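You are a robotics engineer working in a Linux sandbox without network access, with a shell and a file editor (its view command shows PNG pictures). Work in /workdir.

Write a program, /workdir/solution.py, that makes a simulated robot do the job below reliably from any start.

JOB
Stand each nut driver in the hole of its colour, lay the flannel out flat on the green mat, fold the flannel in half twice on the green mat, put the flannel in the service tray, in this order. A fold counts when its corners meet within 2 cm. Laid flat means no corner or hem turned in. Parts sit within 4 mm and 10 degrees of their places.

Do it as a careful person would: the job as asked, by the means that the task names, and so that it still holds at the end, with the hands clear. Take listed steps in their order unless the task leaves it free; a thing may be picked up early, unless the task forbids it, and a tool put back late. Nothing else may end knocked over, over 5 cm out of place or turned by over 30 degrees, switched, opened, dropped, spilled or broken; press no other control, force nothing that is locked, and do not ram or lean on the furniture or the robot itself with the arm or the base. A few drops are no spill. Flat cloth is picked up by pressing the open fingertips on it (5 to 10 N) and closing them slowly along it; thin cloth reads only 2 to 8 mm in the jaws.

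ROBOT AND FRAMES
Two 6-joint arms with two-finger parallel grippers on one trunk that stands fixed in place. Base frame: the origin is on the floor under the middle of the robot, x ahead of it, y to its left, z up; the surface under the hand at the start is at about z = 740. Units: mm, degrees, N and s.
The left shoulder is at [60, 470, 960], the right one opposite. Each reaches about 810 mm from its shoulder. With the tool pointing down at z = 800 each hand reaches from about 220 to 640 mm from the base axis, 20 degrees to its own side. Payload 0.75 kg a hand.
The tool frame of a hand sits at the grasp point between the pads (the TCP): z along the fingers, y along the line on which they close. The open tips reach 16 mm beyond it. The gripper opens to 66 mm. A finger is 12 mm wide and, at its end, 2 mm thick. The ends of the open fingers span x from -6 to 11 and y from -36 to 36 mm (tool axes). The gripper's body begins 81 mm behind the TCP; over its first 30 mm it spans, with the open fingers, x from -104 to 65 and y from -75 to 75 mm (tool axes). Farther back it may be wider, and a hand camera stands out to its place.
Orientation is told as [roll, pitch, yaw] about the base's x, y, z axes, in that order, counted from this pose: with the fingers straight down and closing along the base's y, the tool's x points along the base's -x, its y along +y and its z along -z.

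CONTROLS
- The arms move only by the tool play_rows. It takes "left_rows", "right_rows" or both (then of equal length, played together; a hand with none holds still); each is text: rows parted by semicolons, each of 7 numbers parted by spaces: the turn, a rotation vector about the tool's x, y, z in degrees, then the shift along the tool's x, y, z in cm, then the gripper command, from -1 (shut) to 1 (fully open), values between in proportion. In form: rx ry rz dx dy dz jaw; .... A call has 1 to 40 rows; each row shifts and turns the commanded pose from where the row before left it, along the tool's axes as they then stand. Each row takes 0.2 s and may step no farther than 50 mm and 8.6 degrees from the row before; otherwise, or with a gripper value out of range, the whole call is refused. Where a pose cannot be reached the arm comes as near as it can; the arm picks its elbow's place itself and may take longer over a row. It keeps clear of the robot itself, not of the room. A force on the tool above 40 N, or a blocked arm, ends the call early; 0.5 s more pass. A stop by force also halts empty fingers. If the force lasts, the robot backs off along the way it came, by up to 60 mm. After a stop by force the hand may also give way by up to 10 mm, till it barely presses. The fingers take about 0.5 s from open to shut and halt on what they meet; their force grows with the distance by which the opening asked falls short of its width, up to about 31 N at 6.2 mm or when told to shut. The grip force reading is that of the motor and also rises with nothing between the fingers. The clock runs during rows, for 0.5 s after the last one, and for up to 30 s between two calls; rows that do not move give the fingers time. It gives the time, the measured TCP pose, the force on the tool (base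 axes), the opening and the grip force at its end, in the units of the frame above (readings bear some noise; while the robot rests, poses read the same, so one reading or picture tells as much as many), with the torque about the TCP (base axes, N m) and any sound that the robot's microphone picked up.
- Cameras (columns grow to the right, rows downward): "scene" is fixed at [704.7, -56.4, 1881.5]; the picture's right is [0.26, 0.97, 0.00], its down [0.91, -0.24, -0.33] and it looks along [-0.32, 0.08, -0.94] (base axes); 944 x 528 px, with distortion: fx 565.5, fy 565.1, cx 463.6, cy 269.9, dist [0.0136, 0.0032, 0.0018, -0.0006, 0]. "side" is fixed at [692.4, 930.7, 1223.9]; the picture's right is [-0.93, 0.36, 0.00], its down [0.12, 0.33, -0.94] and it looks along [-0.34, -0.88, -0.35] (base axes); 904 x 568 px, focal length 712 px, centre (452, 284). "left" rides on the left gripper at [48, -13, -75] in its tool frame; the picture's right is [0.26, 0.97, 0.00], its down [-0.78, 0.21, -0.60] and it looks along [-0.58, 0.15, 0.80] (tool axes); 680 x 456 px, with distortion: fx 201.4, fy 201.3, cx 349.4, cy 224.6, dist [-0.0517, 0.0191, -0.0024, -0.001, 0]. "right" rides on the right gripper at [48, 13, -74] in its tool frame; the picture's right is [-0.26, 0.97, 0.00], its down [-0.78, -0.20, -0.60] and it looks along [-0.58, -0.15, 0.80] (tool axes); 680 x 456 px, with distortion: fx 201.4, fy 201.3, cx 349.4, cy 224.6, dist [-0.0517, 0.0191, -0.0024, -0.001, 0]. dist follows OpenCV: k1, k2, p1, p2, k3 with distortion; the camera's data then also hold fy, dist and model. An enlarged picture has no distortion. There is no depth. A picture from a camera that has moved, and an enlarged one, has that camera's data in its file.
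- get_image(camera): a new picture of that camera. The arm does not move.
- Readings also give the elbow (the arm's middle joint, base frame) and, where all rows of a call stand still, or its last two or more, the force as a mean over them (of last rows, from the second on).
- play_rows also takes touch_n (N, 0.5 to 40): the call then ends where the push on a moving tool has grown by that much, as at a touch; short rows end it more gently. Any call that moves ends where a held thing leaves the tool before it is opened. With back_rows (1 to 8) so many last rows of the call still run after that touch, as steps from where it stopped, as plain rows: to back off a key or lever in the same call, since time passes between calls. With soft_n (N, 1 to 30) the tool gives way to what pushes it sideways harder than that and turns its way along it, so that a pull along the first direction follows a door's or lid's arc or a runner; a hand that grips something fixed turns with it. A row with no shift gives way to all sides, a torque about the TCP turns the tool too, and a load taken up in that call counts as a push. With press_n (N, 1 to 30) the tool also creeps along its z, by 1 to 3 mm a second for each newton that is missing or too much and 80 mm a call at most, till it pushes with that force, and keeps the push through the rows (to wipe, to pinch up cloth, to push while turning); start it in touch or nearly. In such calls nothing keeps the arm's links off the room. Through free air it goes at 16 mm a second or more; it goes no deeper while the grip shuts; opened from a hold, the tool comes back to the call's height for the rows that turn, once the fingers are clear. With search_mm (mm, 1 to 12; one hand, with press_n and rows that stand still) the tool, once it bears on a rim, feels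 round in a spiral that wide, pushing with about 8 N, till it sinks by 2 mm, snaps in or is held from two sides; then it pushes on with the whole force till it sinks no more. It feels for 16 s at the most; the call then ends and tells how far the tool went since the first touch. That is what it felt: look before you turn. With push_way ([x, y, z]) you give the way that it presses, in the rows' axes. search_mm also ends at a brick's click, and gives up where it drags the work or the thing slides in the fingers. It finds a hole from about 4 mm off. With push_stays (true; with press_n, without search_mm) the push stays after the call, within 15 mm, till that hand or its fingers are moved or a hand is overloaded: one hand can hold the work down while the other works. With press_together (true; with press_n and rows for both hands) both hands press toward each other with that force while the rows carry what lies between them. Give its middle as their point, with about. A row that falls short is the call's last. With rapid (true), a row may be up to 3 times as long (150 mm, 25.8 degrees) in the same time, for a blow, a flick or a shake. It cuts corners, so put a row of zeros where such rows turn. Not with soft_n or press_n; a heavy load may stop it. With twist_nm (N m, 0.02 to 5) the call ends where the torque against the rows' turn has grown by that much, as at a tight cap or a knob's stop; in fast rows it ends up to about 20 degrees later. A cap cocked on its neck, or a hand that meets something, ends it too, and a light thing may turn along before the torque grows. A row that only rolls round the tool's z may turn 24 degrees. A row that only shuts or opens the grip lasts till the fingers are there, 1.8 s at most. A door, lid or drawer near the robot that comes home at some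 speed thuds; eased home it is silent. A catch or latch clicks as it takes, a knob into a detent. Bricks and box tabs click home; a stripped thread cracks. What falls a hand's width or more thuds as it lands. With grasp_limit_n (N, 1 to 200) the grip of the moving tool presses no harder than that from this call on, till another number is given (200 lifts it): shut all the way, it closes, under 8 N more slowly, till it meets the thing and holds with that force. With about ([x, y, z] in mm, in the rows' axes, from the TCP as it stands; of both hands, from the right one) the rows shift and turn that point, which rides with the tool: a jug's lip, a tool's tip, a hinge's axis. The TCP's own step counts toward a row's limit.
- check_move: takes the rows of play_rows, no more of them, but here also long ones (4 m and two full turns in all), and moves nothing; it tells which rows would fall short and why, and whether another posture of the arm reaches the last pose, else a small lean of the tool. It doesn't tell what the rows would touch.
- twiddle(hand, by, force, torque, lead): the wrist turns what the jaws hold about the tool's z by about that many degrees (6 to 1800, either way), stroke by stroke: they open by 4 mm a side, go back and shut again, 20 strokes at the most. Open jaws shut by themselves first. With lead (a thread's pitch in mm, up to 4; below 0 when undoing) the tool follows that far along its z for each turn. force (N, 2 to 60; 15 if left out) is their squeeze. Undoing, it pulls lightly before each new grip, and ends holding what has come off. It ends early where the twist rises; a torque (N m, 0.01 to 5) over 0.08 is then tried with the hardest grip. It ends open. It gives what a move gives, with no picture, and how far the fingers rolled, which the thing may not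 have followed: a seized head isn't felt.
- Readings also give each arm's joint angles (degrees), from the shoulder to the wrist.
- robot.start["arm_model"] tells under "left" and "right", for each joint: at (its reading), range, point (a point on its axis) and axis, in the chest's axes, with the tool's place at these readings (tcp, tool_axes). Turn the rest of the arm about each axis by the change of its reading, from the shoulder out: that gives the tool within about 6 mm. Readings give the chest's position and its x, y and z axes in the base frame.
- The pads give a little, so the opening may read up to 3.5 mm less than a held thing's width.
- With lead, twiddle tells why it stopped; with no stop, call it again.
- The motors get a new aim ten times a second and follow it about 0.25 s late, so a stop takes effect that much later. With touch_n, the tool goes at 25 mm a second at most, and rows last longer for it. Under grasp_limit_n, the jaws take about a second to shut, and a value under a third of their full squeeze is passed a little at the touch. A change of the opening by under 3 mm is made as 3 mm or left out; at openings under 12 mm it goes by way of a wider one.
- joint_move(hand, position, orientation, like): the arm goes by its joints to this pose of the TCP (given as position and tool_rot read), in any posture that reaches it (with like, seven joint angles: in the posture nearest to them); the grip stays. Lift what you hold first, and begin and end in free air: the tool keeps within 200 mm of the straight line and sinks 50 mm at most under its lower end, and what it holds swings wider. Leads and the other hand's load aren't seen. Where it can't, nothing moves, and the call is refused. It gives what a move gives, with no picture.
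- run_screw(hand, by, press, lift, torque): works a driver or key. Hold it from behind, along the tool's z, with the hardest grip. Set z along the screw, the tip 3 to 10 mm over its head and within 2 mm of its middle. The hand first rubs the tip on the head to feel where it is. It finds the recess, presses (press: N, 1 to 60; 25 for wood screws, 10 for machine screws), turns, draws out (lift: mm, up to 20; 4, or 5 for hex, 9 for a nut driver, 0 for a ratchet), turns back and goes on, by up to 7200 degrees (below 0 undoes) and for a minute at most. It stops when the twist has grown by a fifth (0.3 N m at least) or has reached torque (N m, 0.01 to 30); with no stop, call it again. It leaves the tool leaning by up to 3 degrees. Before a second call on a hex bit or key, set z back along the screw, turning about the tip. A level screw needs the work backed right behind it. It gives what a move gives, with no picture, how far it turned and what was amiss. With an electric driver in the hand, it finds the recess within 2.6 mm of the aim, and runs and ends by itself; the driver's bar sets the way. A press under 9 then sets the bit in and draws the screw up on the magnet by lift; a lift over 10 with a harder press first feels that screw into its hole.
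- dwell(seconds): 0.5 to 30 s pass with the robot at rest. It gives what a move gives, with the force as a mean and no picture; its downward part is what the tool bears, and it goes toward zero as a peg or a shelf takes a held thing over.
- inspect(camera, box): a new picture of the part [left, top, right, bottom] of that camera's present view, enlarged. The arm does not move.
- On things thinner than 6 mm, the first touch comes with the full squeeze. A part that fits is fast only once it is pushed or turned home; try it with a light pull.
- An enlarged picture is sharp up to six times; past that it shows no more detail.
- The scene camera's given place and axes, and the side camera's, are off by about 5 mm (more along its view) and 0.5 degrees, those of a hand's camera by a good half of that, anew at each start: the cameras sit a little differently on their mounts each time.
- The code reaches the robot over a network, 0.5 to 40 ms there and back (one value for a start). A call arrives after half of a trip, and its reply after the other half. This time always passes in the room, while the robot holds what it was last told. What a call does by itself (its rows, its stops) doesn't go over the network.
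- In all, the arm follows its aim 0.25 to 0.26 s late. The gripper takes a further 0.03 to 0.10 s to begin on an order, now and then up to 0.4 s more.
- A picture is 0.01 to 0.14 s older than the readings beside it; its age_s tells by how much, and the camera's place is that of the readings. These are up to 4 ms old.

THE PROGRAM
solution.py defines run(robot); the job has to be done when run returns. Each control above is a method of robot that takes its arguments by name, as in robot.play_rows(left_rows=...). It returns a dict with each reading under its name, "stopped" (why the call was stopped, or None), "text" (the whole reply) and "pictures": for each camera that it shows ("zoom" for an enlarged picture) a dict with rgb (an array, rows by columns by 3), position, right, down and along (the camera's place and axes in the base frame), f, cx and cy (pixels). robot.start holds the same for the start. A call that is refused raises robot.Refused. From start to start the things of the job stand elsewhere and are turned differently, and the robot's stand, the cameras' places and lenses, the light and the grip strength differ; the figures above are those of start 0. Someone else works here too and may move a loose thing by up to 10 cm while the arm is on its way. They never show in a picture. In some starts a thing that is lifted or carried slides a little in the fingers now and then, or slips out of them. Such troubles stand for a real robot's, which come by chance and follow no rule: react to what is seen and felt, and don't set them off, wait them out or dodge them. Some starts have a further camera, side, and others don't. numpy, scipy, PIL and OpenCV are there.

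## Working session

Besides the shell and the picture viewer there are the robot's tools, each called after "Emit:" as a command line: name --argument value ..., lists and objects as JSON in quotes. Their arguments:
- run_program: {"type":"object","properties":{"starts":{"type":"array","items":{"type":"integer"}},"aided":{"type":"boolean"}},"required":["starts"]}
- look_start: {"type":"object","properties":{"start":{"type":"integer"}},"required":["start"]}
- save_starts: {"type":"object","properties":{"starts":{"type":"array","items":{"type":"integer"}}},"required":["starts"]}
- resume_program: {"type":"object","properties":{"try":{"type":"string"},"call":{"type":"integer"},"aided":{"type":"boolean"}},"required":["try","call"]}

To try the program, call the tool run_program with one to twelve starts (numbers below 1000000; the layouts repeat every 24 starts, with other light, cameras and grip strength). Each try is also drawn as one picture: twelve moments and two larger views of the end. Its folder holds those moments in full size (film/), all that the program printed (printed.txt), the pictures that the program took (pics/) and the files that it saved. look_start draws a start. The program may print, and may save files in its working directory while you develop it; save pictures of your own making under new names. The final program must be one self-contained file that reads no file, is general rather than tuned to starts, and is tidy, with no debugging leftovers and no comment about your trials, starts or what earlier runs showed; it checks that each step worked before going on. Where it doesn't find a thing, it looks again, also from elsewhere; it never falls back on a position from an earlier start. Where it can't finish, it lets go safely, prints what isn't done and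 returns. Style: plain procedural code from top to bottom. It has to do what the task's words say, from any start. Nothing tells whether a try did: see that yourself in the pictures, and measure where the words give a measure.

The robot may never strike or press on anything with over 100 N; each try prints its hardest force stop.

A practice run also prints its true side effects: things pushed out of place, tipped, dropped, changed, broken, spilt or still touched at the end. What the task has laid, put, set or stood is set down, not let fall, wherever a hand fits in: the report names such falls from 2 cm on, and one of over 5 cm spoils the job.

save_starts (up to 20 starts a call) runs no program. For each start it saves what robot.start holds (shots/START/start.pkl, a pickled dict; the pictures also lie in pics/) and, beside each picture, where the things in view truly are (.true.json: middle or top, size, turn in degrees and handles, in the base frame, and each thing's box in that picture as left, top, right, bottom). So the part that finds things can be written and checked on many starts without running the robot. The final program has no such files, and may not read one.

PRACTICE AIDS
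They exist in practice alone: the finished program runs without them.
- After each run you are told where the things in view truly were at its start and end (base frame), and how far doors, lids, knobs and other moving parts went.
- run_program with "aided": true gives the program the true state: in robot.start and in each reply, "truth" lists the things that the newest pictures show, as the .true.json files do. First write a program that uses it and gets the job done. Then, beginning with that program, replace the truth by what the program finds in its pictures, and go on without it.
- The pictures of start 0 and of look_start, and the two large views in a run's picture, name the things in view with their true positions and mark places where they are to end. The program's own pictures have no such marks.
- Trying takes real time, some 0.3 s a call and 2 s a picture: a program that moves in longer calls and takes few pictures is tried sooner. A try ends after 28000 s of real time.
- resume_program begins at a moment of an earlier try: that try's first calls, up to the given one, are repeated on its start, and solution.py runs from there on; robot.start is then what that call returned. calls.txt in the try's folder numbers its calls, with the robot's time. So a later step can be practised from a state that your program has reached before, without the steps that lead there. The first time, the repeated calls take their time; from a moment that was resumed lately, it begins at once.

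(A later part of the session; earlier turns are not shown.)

```bash
cd /workdir && ls src dev runs && wc -l src/* && cat dev/c1.py && cat src/h_cloth_sight.py src/i_cloth_moves.py
```

```text
dev:
arm.py
base.py
build.py
c1.py
calib.py
calib2.py
calib_res.pkl
cols.py
lib.py
m0.jpg
m1.jpg
m1.py
m2.jpg
m2.py
m3.jpg
mont.py
montage.py
rows.pkl
t1.py
t10.py
t11.py
t12.py
t13.py
t14.py
t15.py
t2.py
t3.py
t4.py
t5.py
t6.py
t7.py
t8.py
t9.py
v.jpg
v2.jpg

runs:
003_start0
004_start0
005_start0
006_start0
007_start0
007_start1
007_start2
007_start3
007_start5
007_start6
008_start0
008_start10
008_start14
009_start0
010_start0
010_start1
010_start10
010_start14
010_start18
010_start2
010_start20
010_start3
010_start5
010_start7
011_start0
011_start14
011_start18
011_start20
011_start3
011_start5

src:
a_geometry.py
b_cameras.py
c_landmarks.py
d_motion.py
e_survey.py
f_drivers.py
g_standing.py
h_cloth_sight.py
i_cloth_moves.py
y_dev.py
  192 src/a_geometry.py
  115 src/b_cameras.py
  229 src/c_landmarks.py
  278 src/d_motion.py
   67 src/e_survey.py
  221 src/f_drivers.py
  172 src/g_standing.py
   65 src/h_cloth_sight.py
   92 src/i_cloth_moves.py
   44 src/y_dev.py
 1475 total
def run(robot):
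    load_state(robot, "/workdir/runs/011_start0/stood.pkl"); note(robot.start)
    cloth = look_at_cloth()
    c = min(cloth.corners, key=lambda c: c.place[0])
    plan = plan_pinch("right", cloth, c.place)
    log(pinch(plan, 800))
    spot = from_frame(S.mat, [-110, 190]); end = from_frame(S.mat, [130, -200])
    glide({"right": [at_height(plan.spot, 900), at_height(spot, 1230)]}); snap()
    glide({"right": [at_height(spot + 0.15 * (end - spot), 1170), at_height(spot + 0.9 * (end - spot), 820), at_height(end, 770)]}); snap()
    cloth = look_at_cloth(["left"])
    save_state("kite")
    P = aimed_at("right")[0][:2]
    c = max(cloth.corners, key=lambda c: length(c.place - P))
    plan = plan_pinch("left", cloth, c.place)
    log(pinch(plan))
    span = length(plan.spot - P); log("span", span)
    at = lambda x, h, s=span: {"left": at_height(from_frame(S.mat, [x, s / 2]), TABLE_Z + h), "right": at_height(from_frame(S.mat, [x, -s / 2]), TABLE_Z + h)}
    route = lambda *ps: {h: [p[h] for p in ps] for h in HANDS}
    glide(route({h: aimed_at(h)[0] + 150 * UP for h in HANDS}, at(60, 330), at(150, 310))); snap()
    glide(route(at(90, 270), at(-110, 70), at(-160, 15)), {"left": 30, "right": -30}); snap()
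    let_go(HANDS)
    cloth = look_at_cloth()
    save_state("diag")
# ---------------------------------------------------------------- seeing the flannel

LONG_SIDE, SHORT_SIDE, CLOTH_CELL = 380.0, 300.0, 1.5


def cloth_in(camera, centre, half, z):
    """The flannel in a top view: its mask, its outline and where its red stripes are, or None."""
    view, places, valid = top_view(camera, centre, half, z, CLOTH_CELL)
    warmth = (view[..., 0] - view[..., 2]) / (view.sum(-1) + 20)
    on_mat = within(S.mat, (-MAT_HALF, MAT_HALF), places, -4)
    in_tray = within(S.tray, TRAY_OUTSIDE, places, 12)
    yellow = (view[..., 1] - view[..., 2]) / (view.sum(-1) + 20)
    sure = valid & (warmth > 0.18) & (yellow > 0.15)
    if sure.sum() < 500:
        return None
    usual, usual_yellow = np.median(warmth[sure]), np.median(yellow[sure])
    stripes = (warmth > 0.9 * usual) & (tint(view)[..., 0] > np.median(tint(view)[sure, 0]) + 0.28)
    mask = np.where(on_mat, warmth > 0.45 * usual, (yellow > 0.68 * usual_yellow) & (warmth > 0.7 * usual)
                    | stripes & ~in_tray) & valid
    mask = cv2.morphologyEx(mask.astype(np.uint8), cv2.MORPH_OPEN, np.ones((3, 3), np.uint8))
    mask = cv2.morphologyEx(mask, cv2.MORPH_CLOSE, cv2.getStructuringElement(cv2.MORPH_ELLIPSE, (7, 7)))
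    contour = max(cv2.findContours(mask, cv2.RETR_EXTERNAL, cv2.CHAIN_APPROX_NONE)[0], key=cv2.contourArea, default=None)
    if contour is None or cv2.contourArea(contour) * CLOTH_CELL ** 2 < 6000:
        return None
    mask = cv2.drawContours(np.zeros_like(mask), [contour], 0, 1, -1)
    outline = ndimage.gaussian_filter1d(places[contour[:, 0, 1], contour[:, 0, 0]], 1.0, 0, mode="wrap")
    cloth = SimpleNamespace(view=view, origin=places[0, 0], mask=mask, outline=evenly(outline, 2.0),
                            depth=cv2.distanceTransform(mask, cv2.DIST_L2, 5) * CLOTH_CELL - CLOTH_CELL / 2,
                            stripes=(stripes & (mask > 0)).astype(np.float32),
                            share=mask.sum() * CLOTH_CELL ** 2 / (LONG_SIDE * SHORT_SIDE), middle=places[mask > 0].mean(0))
    cloth.corners = sharp_corners(cloth.outline)
    return cloth


def value_at(cloth, layer, places):
    places = np.asarray(places, float)
    cells = ((places[..., :2] - cloth.origin) / CLOTH_CELL)[..., ::-1]
    return sample(layer, cells.reshape(-1, 1, 2)).reshape(places.shape[:-1])


def evenly(outline, step):
    """A closed outline with its points evenly spaced, going anticlockwise."""
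    closed = np.vstack([outline, outline[:1]])
    if np.sum(closed[:-1, 0] * closed[1:, 1] - closed[1:, 0] * closed[:-1, 1]) < 0:
        closed = closed[::-1]
    run = np.r_[0, np.cumsum(length(np.diff(closed, axis=0)))]
    return np.stack([np.interp(np.arange(0, run[-1], step), run, closed[:, i]) for i in (0, 1)], -1)


def sharp_corners(outline):
    """The points of an outline that jut out, each with its angle and its way into the cloth."""
    ahead, behind = (unit(np.roll(outline, shift, 0) - outline) for shift in (-15, 15))
    angles = np.degrees(np.arctan2(ahead[:, 0] * behind[:, 1] - ahead[:, 1] * behind[:, 0], np.sum(ahead * behind, 1))) % 360
    peaks = np.flatnonzero((angles == ndimage.minimum_filter1d(angles, 21, mode="wrap")) & (angles < 145))
    return [SimpleNamespace(place=outline[i], angle=angles[i], inward=unit(ahead[i] + behind[i])) for i in peaks]


def look_at_cloth(hands=HANDS):
    """Move these hands out of the way and look at the mat from above."""
    park(hands, mat_corners(10))
    cloth = cloth_in(take_close_up("scene", mat_corners(70)), S.mat[:2], MAT_HALF + 110, TABLE_Z + 3)
    describe(cloth)  # DEV
    return cloth


# ---------------------------------------------------------------- handling the flannel

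PINCH_OPENING = 34.0


def reaching(hand, place, twist):
    """The posture at a place with the fingers leaning outward no more than is needed, or None."""
    for lean in range(0, 100, 2):
        axes = tool_axes(bearing(hand, place), lean) @ about_z(-twist)
        for q in postures(hand, place, axes, TIP, 1):
            if q[2] > 36 and abs(q[3]) < 90:
                return q
    return None


def twist_of(hand, q):
    """How far the hand is turned about its fingers from the plane of its arm."""
    place, axes = tool_pose(hand, q, TIP)
    side = at_height(across(direction(bearing(hand, place))), 0)
    return np.degrees(np.arctan2(side @ -axes[:, 0], side @ axes[:, 1]))


def glide(routes, twists=None, step=26.0, **options):
    """Take the fingertips of these hands together through their places, leaning as the reach needs."""
    routes = {hand: np.array([aimed_at(hand)[0], *places]) for hand, places in routes.items()}
    run = np.r_[0, np.cumsum(np.max([length(np.diff(places, axis=0)) for places in routes.values()], 0) + 1e-6)]
    marks = np.linspace(0, run[-1], int(run[-1] / step) + 2)[1:]
    paths = {}
    for hand, places in routes.items():
        q, first = S.goal[hand], twist_of(hand, S.goal[hand])
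        last, paths[hand] = (twists or {}).get(hand, first), []
        for mark in marks:
            place = np.array([np.interp(mark, run, places[:, i]) for i in range(3)])
            twist = np.clip(first + (last - first) * mark / run[-1], -160, 160)
            ideal = reaching(hand, place, twist)
            axes = tool_pose(hand, q)[1]
            turn = np.zeros(3) if ideal is None else turn_of(axes.T @ tool_pose(hand, ideal)[1])
            q = solve_near(hand, place, axes @ turned(turn * min(1.0, 14.0 / (length(turn) + 1e-9))), q)
            paths[hand].append(q)
    return follow(paths, **options)


def plan_pinch(hand, cloth, target, closing=None, twist=0.0, opening=PINCH_OPENING, inset=4.0):
    """Where and how both fingers can press on the cloth nearest to a target; None if out of reach."""
    grid = target + np.stack(np.mgrid[-60:61:2, -60:61:2], -1).reshape(-1, 2)
    feet = np.array([[x, y] for x in (-5, 5) for y in (-opening / 2 - 1.5, opening / 2 + 1.5)])
    plans = []
    for turn in np.arange(-120, 121, 7.5):
        yaw = bearing(hand, target) + turn
        room = value_at(cloth, cloth.depth, grid[:, None] + from_frame(np.array([0, 0, yaw]), feet)).min(1)
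        if room.max() < inset:
            continue
        spot = grid[np.argmin(length(grid - target) + 1000 * (room < inset))]
        for lean in range(0, 50, 4):
            lean = lean if abs(turn) <= 90 else -lean
            options = [q for q in postures(hand, at_height(spot, TABLE_Z - 6), tool_axes(yaw, lean), TIP, 1)
                       if q[2] > 34 and abs(q[3]) < 100 and headroom(hand, q, ground=TABLE_Z - 20) > 0]
            if options:
                cost = length(spot - target) + 0.25 * abs(lean) + 0.04 * abs(turn - twist)
                cost += 0 if closing is None else 0.3 * abs(wrap(yaw + 90 - closing, 180))
                plans.append(SimpleNamespace(cost=cost, hand=hand, spot=spot, yaw=yaw, lean=lean, opening=opening,
                                             posture=options[0]))
                break
    return min(plans, key=lambda plan: plan.cost, default=None)


def holds_cloth(hand):
    return 0.7 < width(hand) < 25 and S.opening[hand] == 0


def pinch(plan, top=TABLE_Z + 15, force=7.0):
    """Press the open fingertips on the cloth and close them along it; returns whether they hold it."""
    hand, axes = plan.hand, tool_axes(plan.yaw, plan.lean)
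    above = line(hand, plan.posture, at_height(plan.spot, top + 20))[-1]
    travel(hand, above, plan.opening, top + 70)
    settle([hand], 2.0)
    move(hand, at_height(plan.spot, TABLE_Z - 3), axes, step=5, touch_n=5)
    down = list(-axes[2])
    set_opening([hand], plan.opening * np.array([1, 1, 1, 0.85, 0.7, 0.55, 0.4, 0.25, 0.1, 0, 0]), 11, press_n=force, push_way=down)
    log("pinch", plan.spot, "yaw %.0f lean %.0f" % (plan.yaw, plan.lean), "at", now_at(hand)[0])  # DEV
    set_opening([hand], 0.0, 1)
    move(hand, aimed_at(hand)[0] + 22 * UP, step=8)
    anchor(hand)
    return holds_cloth(hand)


def let_go(hands):
    """Open the fingers where they are and draw them up out of the cloth."""
    set_opening(hands, 30.0)
    follow({hand: line(hand, S.goal[hand], aimed_at(hand)[0] + 60 * UP, step=15) for hand in hands})
```

```bash
cd /workdir && cat src/a_geometry.py src/d_motion.py
```

```text
"""Stand six nut drivers in their holes, then spread, fold and stow a flannel.

Units are mm, degrees and N in the robot's base frame. A pose is a pair (position, axes).
"""
import re
import time, pickle  # DEV
from types import SimpleNamespace

import cv2
import numpy as np
from scipy import ndimage
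from scipy.optimize import least_squares, linear_sum_assignment
from scipy.spatial.transform import Rotation

HANDS = ("left", "right")
UP = np.array([0.0, 0.0, 1.0])
FINGERS_DOWN = np.diag([-1.0, 1.0, -1.0])

# The arms.
SHOULDER = {"left": np.array([60.0, 470.0, 960.0]), "right": np.array([60.0, -470.0, 960.0])}
JOINT_SIGN = {"left": np.array([-1, 1, 1, -1, 1, -1]), "right": np.ones(6)}
JOINT_LOW = np.array([-170.0, -100.0, 22.0, -171.0, -101.0, -171.0])
JOINT_HIGH = np.array([170.0, 68.6, 172.0, 171.0, 122.0, 171.0])
UPPER_ARM, FOREARM, WRIST = np.array([59.5, 0.0, 300.0]), 300.0, 199.75
TIP = np.array([5.0, 0.0, 16.0])  # between the fingertips, in the tool's axes
FULLY_OPEN = 66.0

# The workplace. The tray's x runs from its near wall to its rail, from the row of holes.
TABLE_Z = 740.0
MAT_HALF = np.array([200.0, 235.0])
RAIL_Z, TRAY_FLOOR_Z = 798.0, 746.0
TRAY_OUTSIDE = ((-267.0, -165.0), (25.0, 165.0))
TRAY_INSIDE = ((-259.0, -157.0), (-25.0, 157.0))
HOLE_PITCH, RING_RADIUS = 52.0, 16.0

S = SimpleNamespace()  # what the program knows of the robot and the room


class Trouble(Exception):
    """A step could not be carried out."""


# ---------------------------------------------------------------- geometry

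def unit(v):
    v = np.asarray(v, float)
    return v / (np.linalg.norm(v, axis=-1, keepdims=True) + 1e-12)


def length(v):
    return np.linalg.norm(v, axis=-1)


def at_height(xy, z):
    xy = np.asarray(xy, float)[..., :2]
    return np.concatenate([xy, np.full(xy.shape[:-1] + (1,), float(z))], -1)


def heading(v):
    return np.degrees(np.arctan2(v[1], v[0]))


def direction(angle):
    return np.array([np.cos(np.radians(angle)), np.sin(np.radians(angle))])


def across(v):
    return np.array([-v[1], v[0]])


def wrap(angle, period=360.0):
    return (angle + period / 2) % period - period / 2


def turned(vector):
    return cv2.Rodrigues(np.radians(np.asarray(vector, float)))[0]


def turn_of(axes):
    return Rotation.from_matrix(axes).as_rotvec(degrees=True)


def about_z(angle):
    c, s = direction(angle)
    return np.array([[c, -s, 0.0], [s, c, 0.0], [0.0, 0.0, 1.0]])


def about_y(angle):
    c, s = direction(angle)
    return np.array([[c, 0.0, s], [0.0, 1.0, 0.0], [-s, 0.0, c]])


def tool_axes(yaw, lean=0.0):
    """Fingers down and closing across the yaw, their tips leaning toward the yaw."""
    return about_z(yaw) @ about_y(-lean) @ FINGERS_DOWN


def to_frame(frame, xy):
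    """Base coordinates into those of a flat frame (x, y, yaw)."""
    return (np.asarray(xy, float)[..., :2] - frame[:2]) @ about_z(frame[2])[:2, :2]


def from_frame(frame, xy):
    return frame[:2] + np.asarray(xy, float)[..., :2] @ about_z(frame[2])[:2, :2].T


def within(frame, box, xy, margin=0.0):
    local = to_frame(frame, xy)
    return np.all((local > np.subtract(box[0], margin)) & (local < np.add(box[1], margin)), -1)


# ---------------------------------------------------------------- kinematics
# An arm's model holds six offsets of its joints, the shift of its base and the base's tilt.
# Without one, the fitted model is meant; AS_READ gives the pose that the robot reports.

AS_READ = np.zeros(11)
TCP = np.zeros(3)


def arm_chain(hand, q, model=None):
    """The tool's pose, with the axes of the six joints and a point on each."""
    model = S.model[hand] if model is None else model
    q, shoulder = q + model[:6], SHOULDER[hand] + model[6:9]
    waist = turned([model[9], model[10], 0]) @ about_z(q[0])
    fore = waist @ about_y(q[1] + q[2])
    roll = fore @ about_z(q[3])
    axes = roll @ about_y(q[4]) @ about_z(q[5])
    elbow = shoulder + waist @ about_y(q[1]) @ UPPER_ARM
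    wrist = elbow + FOREARM * fore[:, 2]
    spins = np.array([waist[:, 2], waist[:, 1], waist[:, 1], fore[:, 2], roll[:, 1], axes[:, 2]])
    return wrist + WRIST * axes[:, 2], axes, spins, np.array([shoulder, shoulder, elbow, wrist, wrist, wrist])


def tool_pose(hand, q, point=TCP, model=None):
    position, axes = arm_chain(hand, q, model)[:2]
    return position + axes @ point, axes


def solve_near(hand, place, axes, near, point=TIP, freedom=8.0, model=None):
    """Joint angles close to `near` that bring a point of the tool to a place.

    The orientation gives way at the joints' ends and where the wrist is straight.
    """
    low, high = (JOINT_LOW, JOINT_HIGH) if model is None else (JOINT_LOW - 30, JOINT_HIGH + 30)
    q = np.clip(near, low, high)
    for _ in range(25):
        position, now, spins, points = arm_chain(hand, q, model)
        position = position + now @ point
        slope = np.vstack([np.radians(np.cross(spins, position - points).T) * 8, spins.T, np.eye(6) / freedom])
        error = np.r_[(place - position) * 8, turn_of(axes @ now.T), (near - q) / freedom]
        step = np.linalg.lstsq(slope, error, rcond=None)[0]
        stuck = ((q >= high) & (step > 0)) | ((q <= low) & (step < 0))
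        if stuck.any():
            step = np.linalg.lstsq(slope * ~stuck, error, rcond=None)[0]
        size = np.abs(step).max()
        q = np.clip(q + step * min(1.0, 12.0 / (size + 1e-9)), low, high)
        if size < 0.01:
            break
    return q


def postures(hand, place, axes, point=TIP, margin=0.0):
    """All joint angles within the joints' ranges that give exactly this pose."""
    model = S.model[hand]
    level = turned([-model[9], -model[10], 0])
    wrist = level @ (place - axes @ (point + WRIST * UP) - SHOULDER[hand] - model[6:9])
    upper = length(UPPER_ARM)
    cosine = (wrist @ wrist - upper ** 2 - FOREARM ** 2) / (2 * upper * FOREARM)
    if abs(cosine) > 1:
        return []
    bend, crank = np.degrees(np.arccos(cosine)), heading(UPPER_ARM[[2, 0]])
    q1, q3 = heading(wrist), bend + crank
    q2 = heading([wrist[2], length(wrist[:2])]) - heading([upper, 0] + FOREARM * direction(bend)) - crank
    rest = (about_z(q1) @ about_y(q2 + q3)).T @ level @ axes
    q4, q6 = heading(rest[:2, 2]), heading([-rest[2, 0], rest[2, 1]])
    q5 = np.degrees(np.arccos(np.clip(rest[2, 2], -1, 1)))
    found = wrap(np.array([[q1, q2, q3, q4, q5, q6], [q1, q2, q3, q4 + 180, -q5, q6 + 180]]) - model[:6])
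    return [q for q in found if np.all((q > JOINT_LOW + margin) & (q < JOINT_HIGH - margin))]


def other_hand(hand):
    return HANDS[1 - HANDS.index(hand)]


def bearing(hand, place):
    return heading(np.asarray(place)[:2] - SHOULDER[hand][:2])


def distance_from(hand, place):
    return length(np.asarray(place)[..., :2] - SHOULDER[hand][:2])


# ---------------------------------------------------------------- moving the arms
# The joints stick: each comes to rest short of its command. So the command leads the wanted
# angle in the direction of travel, by a lag that is learned on the way.

USUAL_LAG = np.array([[-0.25, -1.0, -0.7, -0.5, -0.35, -0.6], [0.25, 0.3, 0.7, 0.5, 0.35, 0.6]])
GRIPPER_CORNERS = np.array([[5, -36, 16], [5, 36, 16], [65, -45, -81], [65, 45, -81], [0, -75, -81],
                            [0, 75, -81], [-104, -25, -81], [-104, 25, -81], [-55, 0, -70], [0, 0, -40]], float)
TRAVEL_Z = 915.0


def read_pose(reply, hand):
    axes = Rotation.from_euler("xyz", reply[hand + "_tool_rot"], degrees=True).as_matrix() @ FINGERS_DOWN
    return np.array(reply[hand + "_position"], float), axes


def note(reply):
    S.last = reply
    for hand in HANDS:
        rounded = np.delete(reply[hand + "_joint angles"], 2) * JOINT_SIGN[hand]
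        S.reading[hand] = solve_near(hand, *read_pose(reply, hand), rounded, TCP, 3.0, AS_READ)


def begin(robot):
    S.robot = robot
    S.model = {hand: np.zeros(11) for hand in HANDS}
    S.mount = {name: np.zeros(6) for name in HANDS + ("scene",)}
    S.reading, S.holes, S.tray, S.standing, S.lying = {}, {}, None, set(), {}
    note(robot.start)
    S.goal = dict(S.reading)
    S.command = {hand: read_pose(robot.start, hand) for hand in HANDS}
    S.lead = {hand: np.zeros(6) for hand in HANDS}
    S.lag = {hand: USUAL_LAG.copy() for hand in HANDS}
    S.opening = {hand: FULLY_OPEN for hand in HANDS}
    S.adrift = {hand: True for hand in HANDS}
    S.lens = {"scene": robot.start["pictures"]["scene"]}
    for hand in HANDS:
        place, axes = S.command[hand]
        S.lens[hand] = shifted(robot.start["pictures"][hand], axes.T, -axes.T @ place)


def width(hand):
    return S.last[hand + "_width"]


def now_at(hand, point=TIP):
    return tool_pose(hand, S.reading[hand], point)


def aimed_at(hand, point=TIP):
    return tool_pose(hand, S.goal[hand], point)


def go_by_joints(hand, q):
    """Command joint angles outright, which needs no straight path; returns whether that worked."""
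    place, axes = tool_pose(hand, q, TCP, AS_READ)
    angles = Rotation.from_matrix(axes @ FINGERS_DOWN).as_euler("xyz", degrees=True)
    try:
        note(S.robot.joint_move(hand=hand, position=place.tolist(), orientation=angles.tolist(),
                                like=np.insert(q * JOINT_SIGN[hand], 2, 0.0).tolist()))
    except S.robot.Refused as refusal:
        log("joint move refused", refusal)  # DEV
        return False
    S.command[hand], S.adrift[hand] = (place, axes), bool(S.last["stopped"])
    report([hand], 0, {"joints": 1}, S.last["stopped"])  # DEV
    return not S.adrift[hand]


def bulge(hand, q):
    """How far the fingertips stray from the straight line when the joints go to these angles."""
    ends = [tool_pose(hand, angles, TIP)[0] for angles in (S.reading[hand], q, (S.reading[hand] + q) / 2)]
    return length(ends[2] - (ends[0] + ends[1]) / 2)


def rows_for(commands, openings):
    """Rows of text, the pose that each leaves commanded and the command that each belongs to."""
    rows, poses, sources = {hand: [] for hand in commands}, {hand: [S.command[hand]] for hand in commands}, []
    for i in range(len(next(iter(commands.values())))):
        aims = {hand: tool_pose(hand, commands[hand][i], TCP, AS_READ) for hand in commands}
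        moves = {hand: (aims[hand][0] - poses[hand][-1][0], turn_of(poses[hand][-1][1].T @ aims[hand][1]))
                 for hand in commands}
        parts = max(int(max(length(shift) / 49.5, length(turn) / 8.5)) + 1 for shift, turn in moves.values())
        sources += [i] * parts
        for hand, (shift, turn) in moves.items():
            for _ in range(parts):
                place, axes = poses[hand][-1]
                jaw = 2 * openings[hand][i] / FULLY_OPEN - 1
                rows[hand].append(" ".join("%.4f" % v for v in (*turn / parts, *axes.T @ shift / parts / 10, jaw)))
                poses[hand].append((place + shift / parts, axes @ turned(turn / parts)))
    return rows, poses, sources


def play(commands, openings, **options):
    """Play commanded joint angles as rows; returns why the robot stopped early, or None."""
    rows, poses, sources = rows_for(commands, openings)
    for first in range(0, len(sources), 40):
        note(S.robot.play_rows(**{hand + "_rows": "; ".join(rows[hand][first:first + 40]) for hand in rows}, **options))
        stopped, short = S.last["stopped"], re.search(r"row (\d+)[^()]*short", S.last["text"])
        for hand in commands:
            S.command[hand] = poses[hand][min(first + 40, len(sources))]
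            S.opening[hand] = openings[hand][-1]
        report(commands, len(sources), options, stopped or (short and "fell short"))  # DEV
        if short and not stopped:
            i = sources[first + int(short.group(1)) - 1]
            if all(bulge(hand, commands[hand][i]) < 15 and go_by_joints(hand, commands[hand][i]) for hand in commands):
                rest = [{hand: values[hand][i + 1:] for hand in commands} for values in (commands, openings)]
                return play(*rest, **options)
            stopped = "out of reach"
        if stopped or "press_n" in options:
            for hand in commands:
                axes = S.command[hand][1]
                S.goal[hand] = S.reading[hand]
                place, read_axes = tool_pose(hand, S.goal[hand] + S.lead[hand], TCP, AS_READ)
                S.command[hand] = (place, axes if length(turn_of(axes.T @ read_axes)) < 3 else read_axes)
                S.adrift[hand] = True
        if stopped:
            return stopped
    return None


def follow(paths, opening=None, **options):
    """Move through joint angles, one row each, the hands together."""
    count = max(len(path) for path in paths.values())
    commands, openings = {}, {}
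    for hand, path in paths.items():
        commands[hand] = []
        for q in list(path) + [path[-1]] * (count - len(path)):
            if np.abs(q - S.goal[hand]).max() > 1e-6:
                S.lead[hand] = np.clip(S.lead[hand] + 8 * (q - S.goal[hand]), *S.lag[hand])
            S.goal[hand] = q
            commands[hand].append(q + S.lead[hand])
        openings[hand] = np.broadcast_to(S.opening[hand] if opening is None else opening, count)
    return play(commands, openings, **options)


def anchor(hand):
    """In free air, set the command afresh after a stop has left it unknown."""
    q = S.reading[hand]
    if S.adrift[hand] and go_by_joints(hand, q + S.lead[hand]):
        S.goal[hand] = q


def settle(hands, tolerance=2.0, point=TIP):
    """In free air, nudge the joints that are off until the tool has come to where it is wanted."""
    for turn in range(4):
        commands = {}
        for hand in hands:
            if np.abs(S.goal[hand] - S.reading[hand]).max() > 3:
                S.goal[hand] = solve_near(hand, *aimed_at(hand, point), S.reading[hand], point)
            miss, lead, lag = S.goal[hand] - S.reading[hand], S.lead[hand], S.lag[hand]
            pushing = np.array([lead <= lag[0] + 1e-6, lead >= lag[1] - 1e-6])
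            if turn == 0 and not S.adrift[hand]:
                lag[:] = np.sort(np.clip(lag + 0.4 * miss * pushing, USUAL_LAG - 1.2, USUAL_LAG + 1.2), 0)
            place = now_at(hand, point)[0]
            if length(place - aimed_at(hand, point)[0]) > tolerance:
                _, _, spins, points = arm_chain(hand, S.reading[hand])
                matters = np.radians(np.abs(miss)) * length(np.cross(spins, place - points)) > 0.4 * tolerance
                middle, half = lag.mean(0), 0.4 * (lag[1] - lag[0])
                nudged = np.where(miss > 0, np.maximum(lead + 0.8 * miss, middle + half),
                                  np.minimum(lead + 0.8 * miss, middle - half))
                S.lead[hand] = np.where(matters, nudged, lead)
                if matters.any():
                    commands[hand] = [S.goal[hand] + S.lead[hand]]
        if not commands or play(commands, {hand: [S.opening[hand]] for hand in commands}):
            return


def line(hand, start, place, axes=None, point=TIP, step=36.0, count=None):
    """Joint angles along a straight line from those at `start`."""
    from_place, from_axes = tool_pose(hand, start, point)
    turn = np.zeros(3) if axes is None else turn_of(from_axes.T @ axes)
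    count = count or int(max(length(place - from_place) / step, length(turn) / 6.5)) + 1
    path = [start]
    for share in np.arange(1, count + 1) / count:
        aim = from_place + share * (place - from_place)
        path.append(solve_near(hand, aim, from_axes @ turned(share * turn), path[-1], point))
    return path[1:]


def move(hand, place, axes=None, point=TIP, step=36.0, opening=None, **options):
    return follow({hand: line(hand, S.goal[hand], place, axes, point, step)}, opening, **options)


def headroom(hand, q, load=(), ground=830.0):
    """How far the gripper and its load are above the ground and the things that stand on it."""
    place, axes = tool_pose(hand, q)
    points = place + np.vstack([GRIPPER_CORNERS, *load]) @ axes.T
    tops = np.where(points[:, 0] < 165, 845.0, ground)
    if S.holes:
        tops[within(S.tray, TRAY_OUTSIDE, points, 60 if ground > 785 else 5)] = 778.0
        tops[within(S.tray, ((-25, -165), (25, 165)), points, 15)] = RAIL_Z + 8
        for colour in S.standing:
            tops[length(points[:, :2] - S.holes[colour]) < 42] = 888.0
    return (points[:, 2] - tops).min()


def swing(hand, start, end, load=(), spare=20.0, step=40.0):
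    """Joint angles from one posture to another, raised where the gripper would come too low."""
    poses = [tool_pose(hand, start + share * (end - start)) for share in np.linspace(0, 1, 13)]
    count = int(12 * max(max(length(b[0] - a[0]) / step, length(turn_of(a[1].T @ b[1])) / 7.0)
                         for a, b in zip(poses, poses[1:]))) + 1
    count = max(count, int(np.abs(end - start).max() / 9) + 1)
    path = start + np.linspace(0, 1, count + 1)[:, None] * (end - start)
    for _ in range(3):
        lack = np.array([max(0.0, spare - headroom(hand, q, load)) for q in path])
        lack[[0, -1]] = 0
        if lack.max() < 2:
            break
        rows = np.arange(len(path))
        lift = np.max(lack[:, None] - 15.0 * np.abs(rows[:, None] - rows), 0).clip(0)
        for i in rows[1:-1]:
            place, axes = tool_pose(hand, path[i])
            path[i] = solve_near(hand, place + lift[i] * UP, axes, path[i], TCP, 1.5)
    return list(path[1:])


def rise(hand, start, z):
    """Joint angles that take the fingertips straight up to a height, if they are lower."""
    tip = tool_pose(hand, start, TIP)[0]
    return line(hand, start, at_height(tip, z)) if tip[2] < z - 2 else [start]


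def travel(hand, end, opening=None, floor=TRAVEL_Z):
    """Take an empty hand up, across and down to a posture."""
    for attempt in range(3):
        up = rise(hand, S.goal[hand], floor + 60 * attempt)
        down = rise(hand, end, floor + 60 * attempt)[::-1]
        if S.adrift[hand]:
            follow({hand: up})
            anchor(hand)
            up = [S.goal[hand]]
        if attempt == 2 and go_by_joints(hand, down[0]):
            S.goal[hand], up = down[0], down[:1]
        stopped = follow({hand: up + swing(hand, up[-1], down[0]) + down[1:] + [end]}, opening)
        if not stopped:
            if np.abs(S.reading[hand] - end).max() > 12 and bulge(hand, end) < 25:
                go_by_joints(hand, end + S.lead[hand])
            return
    raise Trouble("the %s arm was stopped on its way: %s" % (hand, stopped))


def nearest_posture(hand, options):
    return min(options, key=lambda q: np.abs(q - S.goal[hand]).sum())


def set_opening(hands, opening, rows=2, **options):
    return follow({hand: [S.goal[hand]] * rows for hand in hands}, opening, **options)


def parking(hand, region):
    """A posture near the shoulder in which the hand hides nothing of a region from above."""
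    outline = cv2.convexHull(project(camera_at("scene"), region).astype(np.float32))
    for inward in (0, 25, 50, 75):
        yaw = -inward if hand == "left" else inward
        place = at_height(SHOULDER[hand][:2] + 190 * direction(yaw), 990)
        q = nearest_posture(hand, postures(hand, place, tool_axes(yaw)))
        position, axes = tool_pose(hand, q)
        pixels = project(camera_at("scene"), position + GRIPPER_CORNERS @ axes.T)
        if all(cv2.pointPolygonTest(outline, tuple(pixel), True) < -4 for pixel in pixels):
            break
    return q


def park(hands, region):
    for hand in hands:
        q = parking(hand, region)
        if np.abs(q - S.goal[hand]).max() > 3:
            travel(hand, q)


def mat_corners(margin=0.0):
    return at_height(from_frame(S.mat, (MAT_HALF + margin) * np.array([[-1, -1], [1, -1], [1, 1], [-1, 1]])), TABLE_Z)


def tray_corners(margin=0.0):
    (x0, y0), (x1, y1) = np.add(TRAY_OUTSIDE, [[-margin], [margin]])
    return at_height(from_frame(S.tray, [[x0, y0], [x1, y0], [x1, y1], [x0, y1]]), TRAY_FLOOR_Z)
```

Emit:
resume_program --try "runs/011_start0" --call 173 --aided true

```text
start 0: the program ran to its end; ended at 341 s after 33 calls; force stops 0; side effects: none; picture: runs/012_start0/film.png
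truly, at the start (base frame, mm): service tray middle [413.0, 282.0, 769.0], turned -90.0 degrees; red nut driver middle [393.0, 213.0, 756.0], turned -90.0 degrees; orange nut driver middle [393.0, 397.0, 756.0], turned -90.0 degrees; yellow nut driver middle [393.0, 167.0, 756.0], turned -90.0 degrees; green nut driver middle [393.0, 305.0, 756.0], turned -90.0 degrees; blue nut driver middle [394.0, 351.0, 756.0], turned -90.0 degrees; black nut driver middle [393.0, 259.0, 756.0], turned -90.0 degrees; flannel middle [411.0, -124.0, 763.0], its own corners [[483.0, -144.0, 743.0], [396.0, -236.0, 744.0], [305.0, -163.0, 741.0], [476.0, -35.0, 741.0]], 19% lying open; green mat top [440.0, -128.0, 740.0], turned -90.0 degrees; service tray top [392.0, 282.0, 746.0], turned -90.0 degrees
truly, at the end (base frame, mm): service tray middle [413.0, 282.0, 769.0], turned -90.0 degrees; red nut driver middle [533.0, 411.0, 813.0], turned 95.0 degrees; orange nut driver middle [532.0, 360.0, 813.0], turned 89.0 degrees; yellow nut driver middle [533.0, 307.0, 813.0], turned 91.0 degrees; green nut driver middle [533.0, 255.0, 813.0], turned 90.0 degrees; blue nut driver middle [533.0, 203.0, 813.0], turned 91.0 degrees; black nut driver middle [534.0, 152.0, 813.0], turned 91.0 degrees; flannel middle [488.0, -287.0, 752.0], its own corners [[504.0, -131.0, 741.0], [584.0, -238.0, 746.0], [268.0, -315.0, 745.0], [489.0, -352.0, 748.0]], 29% lying open; green mat top [440.0, -128.0, 740.0], turned -90.0 degrees; service tray top [392.0, 282.0, 746.0], turned -90.0 degrees; folded blue work t-shirt middle [463.0, 621.0, 769.0], turned -89.0 degrees; folded blue work t-shirt middle [480.0, 626.0, 749.0], turned -91.0 degrees
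```

```bash
cd /workdir && cat src/y_dev.py src/b_cameras.py dev/lib.py
```

```text
#DEVFILE
np.set_printoptions(precision=1, suppress=True, linewidth=250)
T0 = time.time(); S.debug = None; S.size = 0
def log(*a):
    with open("log.txt", "a") as f: print(*a, file=f)
def report(hands, n, options, stopped):
    r = S.last
    log("[%4.0f %6.1f] n%d" % (time.time() - T0, r["t"], n), {k: v for k, v in options.items() if k != "push_way"} or "",
        *["| %s %s e%s q%s F%s w%.1f g%.0f" % (h[0], now_at(h)[0], now_at(h)[0] - aimed_at(h)[0], S.reading[h].round().astype(int), np.round(r[h + "_ft_force"]).astype(int), width(h), r[h + "_grasp_force"]) for h in hands], stopped or "")
    if stopped or "search_mm" in options: log("      TEXT", " ".join(l for l in r["text"].split("\n") if not l.startswith(("left_", "right_", "chest", "t:")))[:500])
def save_state(name):
    pickle.dump({k: v for k, v in vars(S).items() if k not in ("robot",)}, open(name + ".pkl", "wb"))
    log("STATE", name, "t", S.last["t"])
def load_state(robot, path):
    vars(S).update(pickle.load(open(path, "rb"))); S.robot = robot
def keep(name, obj): pickle.dump(obj, open(name + ".pkl", "wb"))
def show(name, rgb): cv2.imwrite(name + ".jpg", np.clip(rgb, 0, 255).astype(np.uint8)[..., ::-1])


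def record(name, camera):
    S.count = getattr(S, "count", 0) + 1
    c = dict(camera); c["rgb"] = cv2.imencode(".jpg", camera["rgb"][..., ::-1], [cv2.IMWRITE_JPEG_QUALITY, 96])[1]
    keep("c%03d_%s" % (S.count, name), dict(camera=c, truth=getattr(S, "truth", None), tray=S.tray, mat=getattr(S, "mat", None), holes=S.holes,
         tool={h: now_at(h, TCP) for h in HANDS}, held=getattr(S, "held", None), t=S.last["t"]))
    log("   pic c%03d_%s" % (S.count, name))




def describe(cloth):
    t = [o for o in (S.truth or []) if o["name"] == "flannel" and "own_corners" in o]
    if t: log("TRUTH", np.array(t[0]["own_corners"]).astype(int).tolist(), {k: v for k, v in t[0].items() if k in ("lies_open", "top_z", "foot_top_z", "folds")})
    if cloth is None: return log("no cloth")
    log("cloth share %.2f" % cloth.share, [(*c.place.round().astype(int).tolist(), int(c.angle)) for c in cloth.corners])
    im = cloth.view.copy(); cell = lambda p: tuple(int(round(v)) for v in ((np.asarray(p)[:2] - cloth.origin) / CLOTH_CELL)[::-1])
    for p in cloth.outline[::2]: cv2.circle(im, cell(p), 0, (255, 0, 255), -1)
    for c in cloth.corners: cv2.circle(im, cell(c.place), 4, (255, 255, 255), 1)
    for k, p in enumerate(t[0]["own_corners"] if t else []): cv2.putText(im, str(k), tuple(np.add(cell(p), (-4, 4)).tolist()), 0, 0.45, (0, 0, 255), 2)
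    show("v%03d" % S.count, im)
def snap(name="side"):
    try: show("s%03d_%.0f_%s" % (S.count, S.last["t"], name), S.robot.get_image(camera=name)["pictures"][name]["rgb"])
    except Exception as e: log("snap", e)
def true_corners():
    return np.array([o for o in S.truth if o["name"] == "flannel" and "own_corners" in o][0]["own_corners"], float)
# ---------------------------------------------------------------- cameras

def project(camera, points):
    d = np.asarray(points, float) - camera["position"]
    depth = np.maximum(d @ camera["along"], 1e-3)
    x, y = d @ camera["right"] / depth, d @ camera["down"] / depth
    k = camera.get("dist")
    if k is not None:
        r2 = np.minimum(x * x + y * y, 9.0)
        gain = 1 + k[0] * r2 + k[1] * r2 ** 2 + k[4] * r2 ** 3
        x, y = (x * gain + 2 * k[2] * x * y + k[3] * (r2 + 2 * x * x),
                y * gain + k[2] * (r2 + 2 * y * y) + 2 * k[3] * x * y)
    return np.stack([camera["cx"] + camera["f"] * x,
                     camera["cy"] + camera.get("fy", camera["f"]) * y], -1)


def sight_lines(camera, pixels):
    lens = np.array([[camera["f"], 0, camera["cx"]],
                     [0, camera.get("fy", camera["f"]), camera["cy"]], [0, 0, 1]])
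    dist = np.zeros(5) if camera.get("dist") is None else np.asarray(camera["dist"], float)
    xy = cv2.undistortPointsIter(np.asarray(pixels, float).reshape(-1, 1, 2), lens, dist,
                                 None, None, (3, 30, 1e-6)).reshape(-1, 2)
    return unit(xy[:, :1] * camera["right"] + xy[:, 1:] * camera["down"] + camera["along"])


def meet_level(origin, rays, z):
    """Where sight lines meet a level plane; those that miss it end far away."""
    return origin + rays * ((origin[2] - z) / np.maximum(-rays[..., 2:], 1e-3))


def in_picture(camera, points, border=2):
    pixels = project(camera, points)
    height, width = camera["rgb"].shape[:2]
    return np.all((pixels > border) & (pixels < np.array([width, height]) - 1 - border), -1)


def sample(image, pixels):
    grid = np.clip(np.asarray(pixels, np.float32), -9, 9999)
    values = cv2.remap(image, grid.reshape(len(grid), -1, 2), None, cv2.INTER_LINEAR)
    return values.reshape(grid.shape[:-1] + image.shape[2:])


def top_view(camera, centre, half, z, cell=1.0):
    """The picture laid on a level plane: colours, places and validity, indexed by x, y."""
    half = np.broadcast_to(half, 2)
    xs, ys = (centre[i] + np.arange(-half[i], half[i] + cell / 2, cell) for i in (0, 1))
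    places = at_height(np.stack(np.meshgrid(xs, ys, indexing="ij"), -1), z)
    image = camera["rgb"].astype(np.float32)
    blur = 0.4 * cell * camera["f"] / length(at_height(centre, z) - camera["position"])
    if blur > 0.5:
        image = cv2.GaussianBlur(image, (0, 0), blur)
    return sample(image, project(camera, places)), places[..., :2], in_picture(camera, places)


def tint(rgb):
    """Red and blue against green, on a log scale: free of the brightness."""
    level = np.log(np.asarray(rgb, np.float32) + 8)
    return np.stack([level[..., 0] - level[..., 1], level[..., 2] - level[..., 1]], -1)


def shifted(camera, rotation, shift):
    moved = dict(camera, position=rotation @ camera["position"] + shift)
    for key in ("right", "down", "along"):
        moved[key] = rotation @ camera[key]
    return moved


def camera_error(name, reading, model, mount):
    """The rigid motion from a camera's given pose to its true one."""
    if name not in HANDS:
        rotation, given = turned(mount[3:]), S.lens[name]["position"]
        return rotation, given + mount[:3] - rotation @ given
    given, given_axes = tool_pose(name, reading, S.lens[name]["position"], AS_READ)
    place, axes = tool_pose(name, reading, S.lens[name]["position"] + mount[:3], model)
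    rotation = axes @ turned(mount[3:]) @ given_axes.T
    return rotation, place - rotation @ given


def corrected(name, picture, reading):
    return shifted(picture, *camera_error(name, reading, S.model.get(name), S.mount[name]))


def camera_at(name, q=None):
    """A camera as it truly stands, with its arm at these joint angles."""
    if name not in HANDS:
        return corrected(name, S.lens[name], None)
    place, axes = tool_pose(name, q, TCP, AS_READ)
    return corrected(name, shifted(S.lens[name], axes, place), q)


def take_picture(name):
    picture = S.robot.get_image(camera=name)["pictures"][name]
    record(name, corrected(name, picture, S.reading.get(name)))  # DEV
    return corrected(name, picture, S.reading.get(name))


def take_close_up(name, points):
    """An enlarged picture that holds these points, as far as the camera sees them."""
    camera = camera_at(name, S.reading.get(name))
    size = np.array(camera["rgb"].shape[1::-1], float)
    pixels = np.clip(project(camera, points), 0, size)
    low, high = pixels.min(0), pixels.max(0)
    half = np.maximum((high - low) / 2, size / 14)
    middle = np.clip((low + high) / 2, half, size - half)
    box = [int(round(v)) for v in np.r_[middle - half, middle + half]]
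    reply = S.robot.inspect(camera=name, box=box)
    S.truth = reply.get("truth")  # DEV
    record(name + "z", corrected(name, reply["pictures"]["zoom"], S.reading.get(name)))  # DEV
    return corrected(name, reply["pictures"]["zoom"], S.reading.get(name))


def square_round(centre, half, z):
    return at_height(centre[:2] + half * np.array([[-1, -1], [1, -1], [1, 1], [-1, 1]]), z)


import glob, json, sys
for f in sorted(glob.glob('/workdir/src/[a-y]_*.py')): exec(compile(open(f).read(), f, 'exec'))
np.set_printoptions(precision=1, suppress=True, linewidth=200)
def read_pose0(r,h): return np.array(r[h+'_position'],float), Rotation.from_euler('xyz',r[h+'_tool_rot'],degrees=True).as_matrix()@FINGERS_DOWN
def blank(st):
    S.offset={h:np.zeros(6) for h in HANDS}; S.mount={n:np.zeros(6) for n in HANDS+('scene',)}
    S.scene_place=st['pictures']['scene']['position']; S.tray=None; S.work_centre=np.array([450.,0]); S.holes={}
    S.lens_place={}
    for h in HANDS:
        p,R=read_pose0(st,h); S.lens_place[h]=R.T@(st['pictures'][h]['position']-p)
def truth_of(s):
    tj=json.load(open(f'/workdir/shots/{s}/pics/000_scene.true.json'))['things']
    T=np.array([o for o in tj if o['name']=='service tray' and 'centre' in o][0]['centre']); return T,np.array([T[0]+27,T[1]-410,740.])
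def blank(st):
    class R: start=st
    begin(R)

def load_pic(f):
    d=pickle.load(open(f,'rb')); d['camera']['rgb']=np.ascontiguousarray(cv2.imdecode(d['camera']['rgb'],1)[...,::-1])
    S.tray=d['tray']; S.mat=d['mat']; S.holes=d['holes']; return SimpleNamespace(**d)
def montage(ims,cols,w,out='/workdir/dev/v.jpg',labels=None):
    ims=[cv2.resize(np.clip(i,0,255).astype(np.uint8)[...,::-1].copy(),(w,int(i.shape[0]*w/i.shape[1])),interpolation=cv2.INTER_AREA) for i in ims]
    for i,l in zip(ims,labels or []): cv2.putText(i,str(l),(4,14),0,.45,(255,255,255),1)
    h=max(i.shape[0] for i in ims); ims=[np.vstack([i,np.zeros((h-i.shape[0],w,3),np.uint8)]) for i in ims]
    while len(ims)%cols: ims.append(np.zeros((h,w,3),np.uint8))
    cv2.imwrite(out,np.vstack([np.hstack(ims[i:i+cols]) for i in range(0,len(ims),cols)]),[cv2.IMWRITE_JPEG_QUALITY,88])
```

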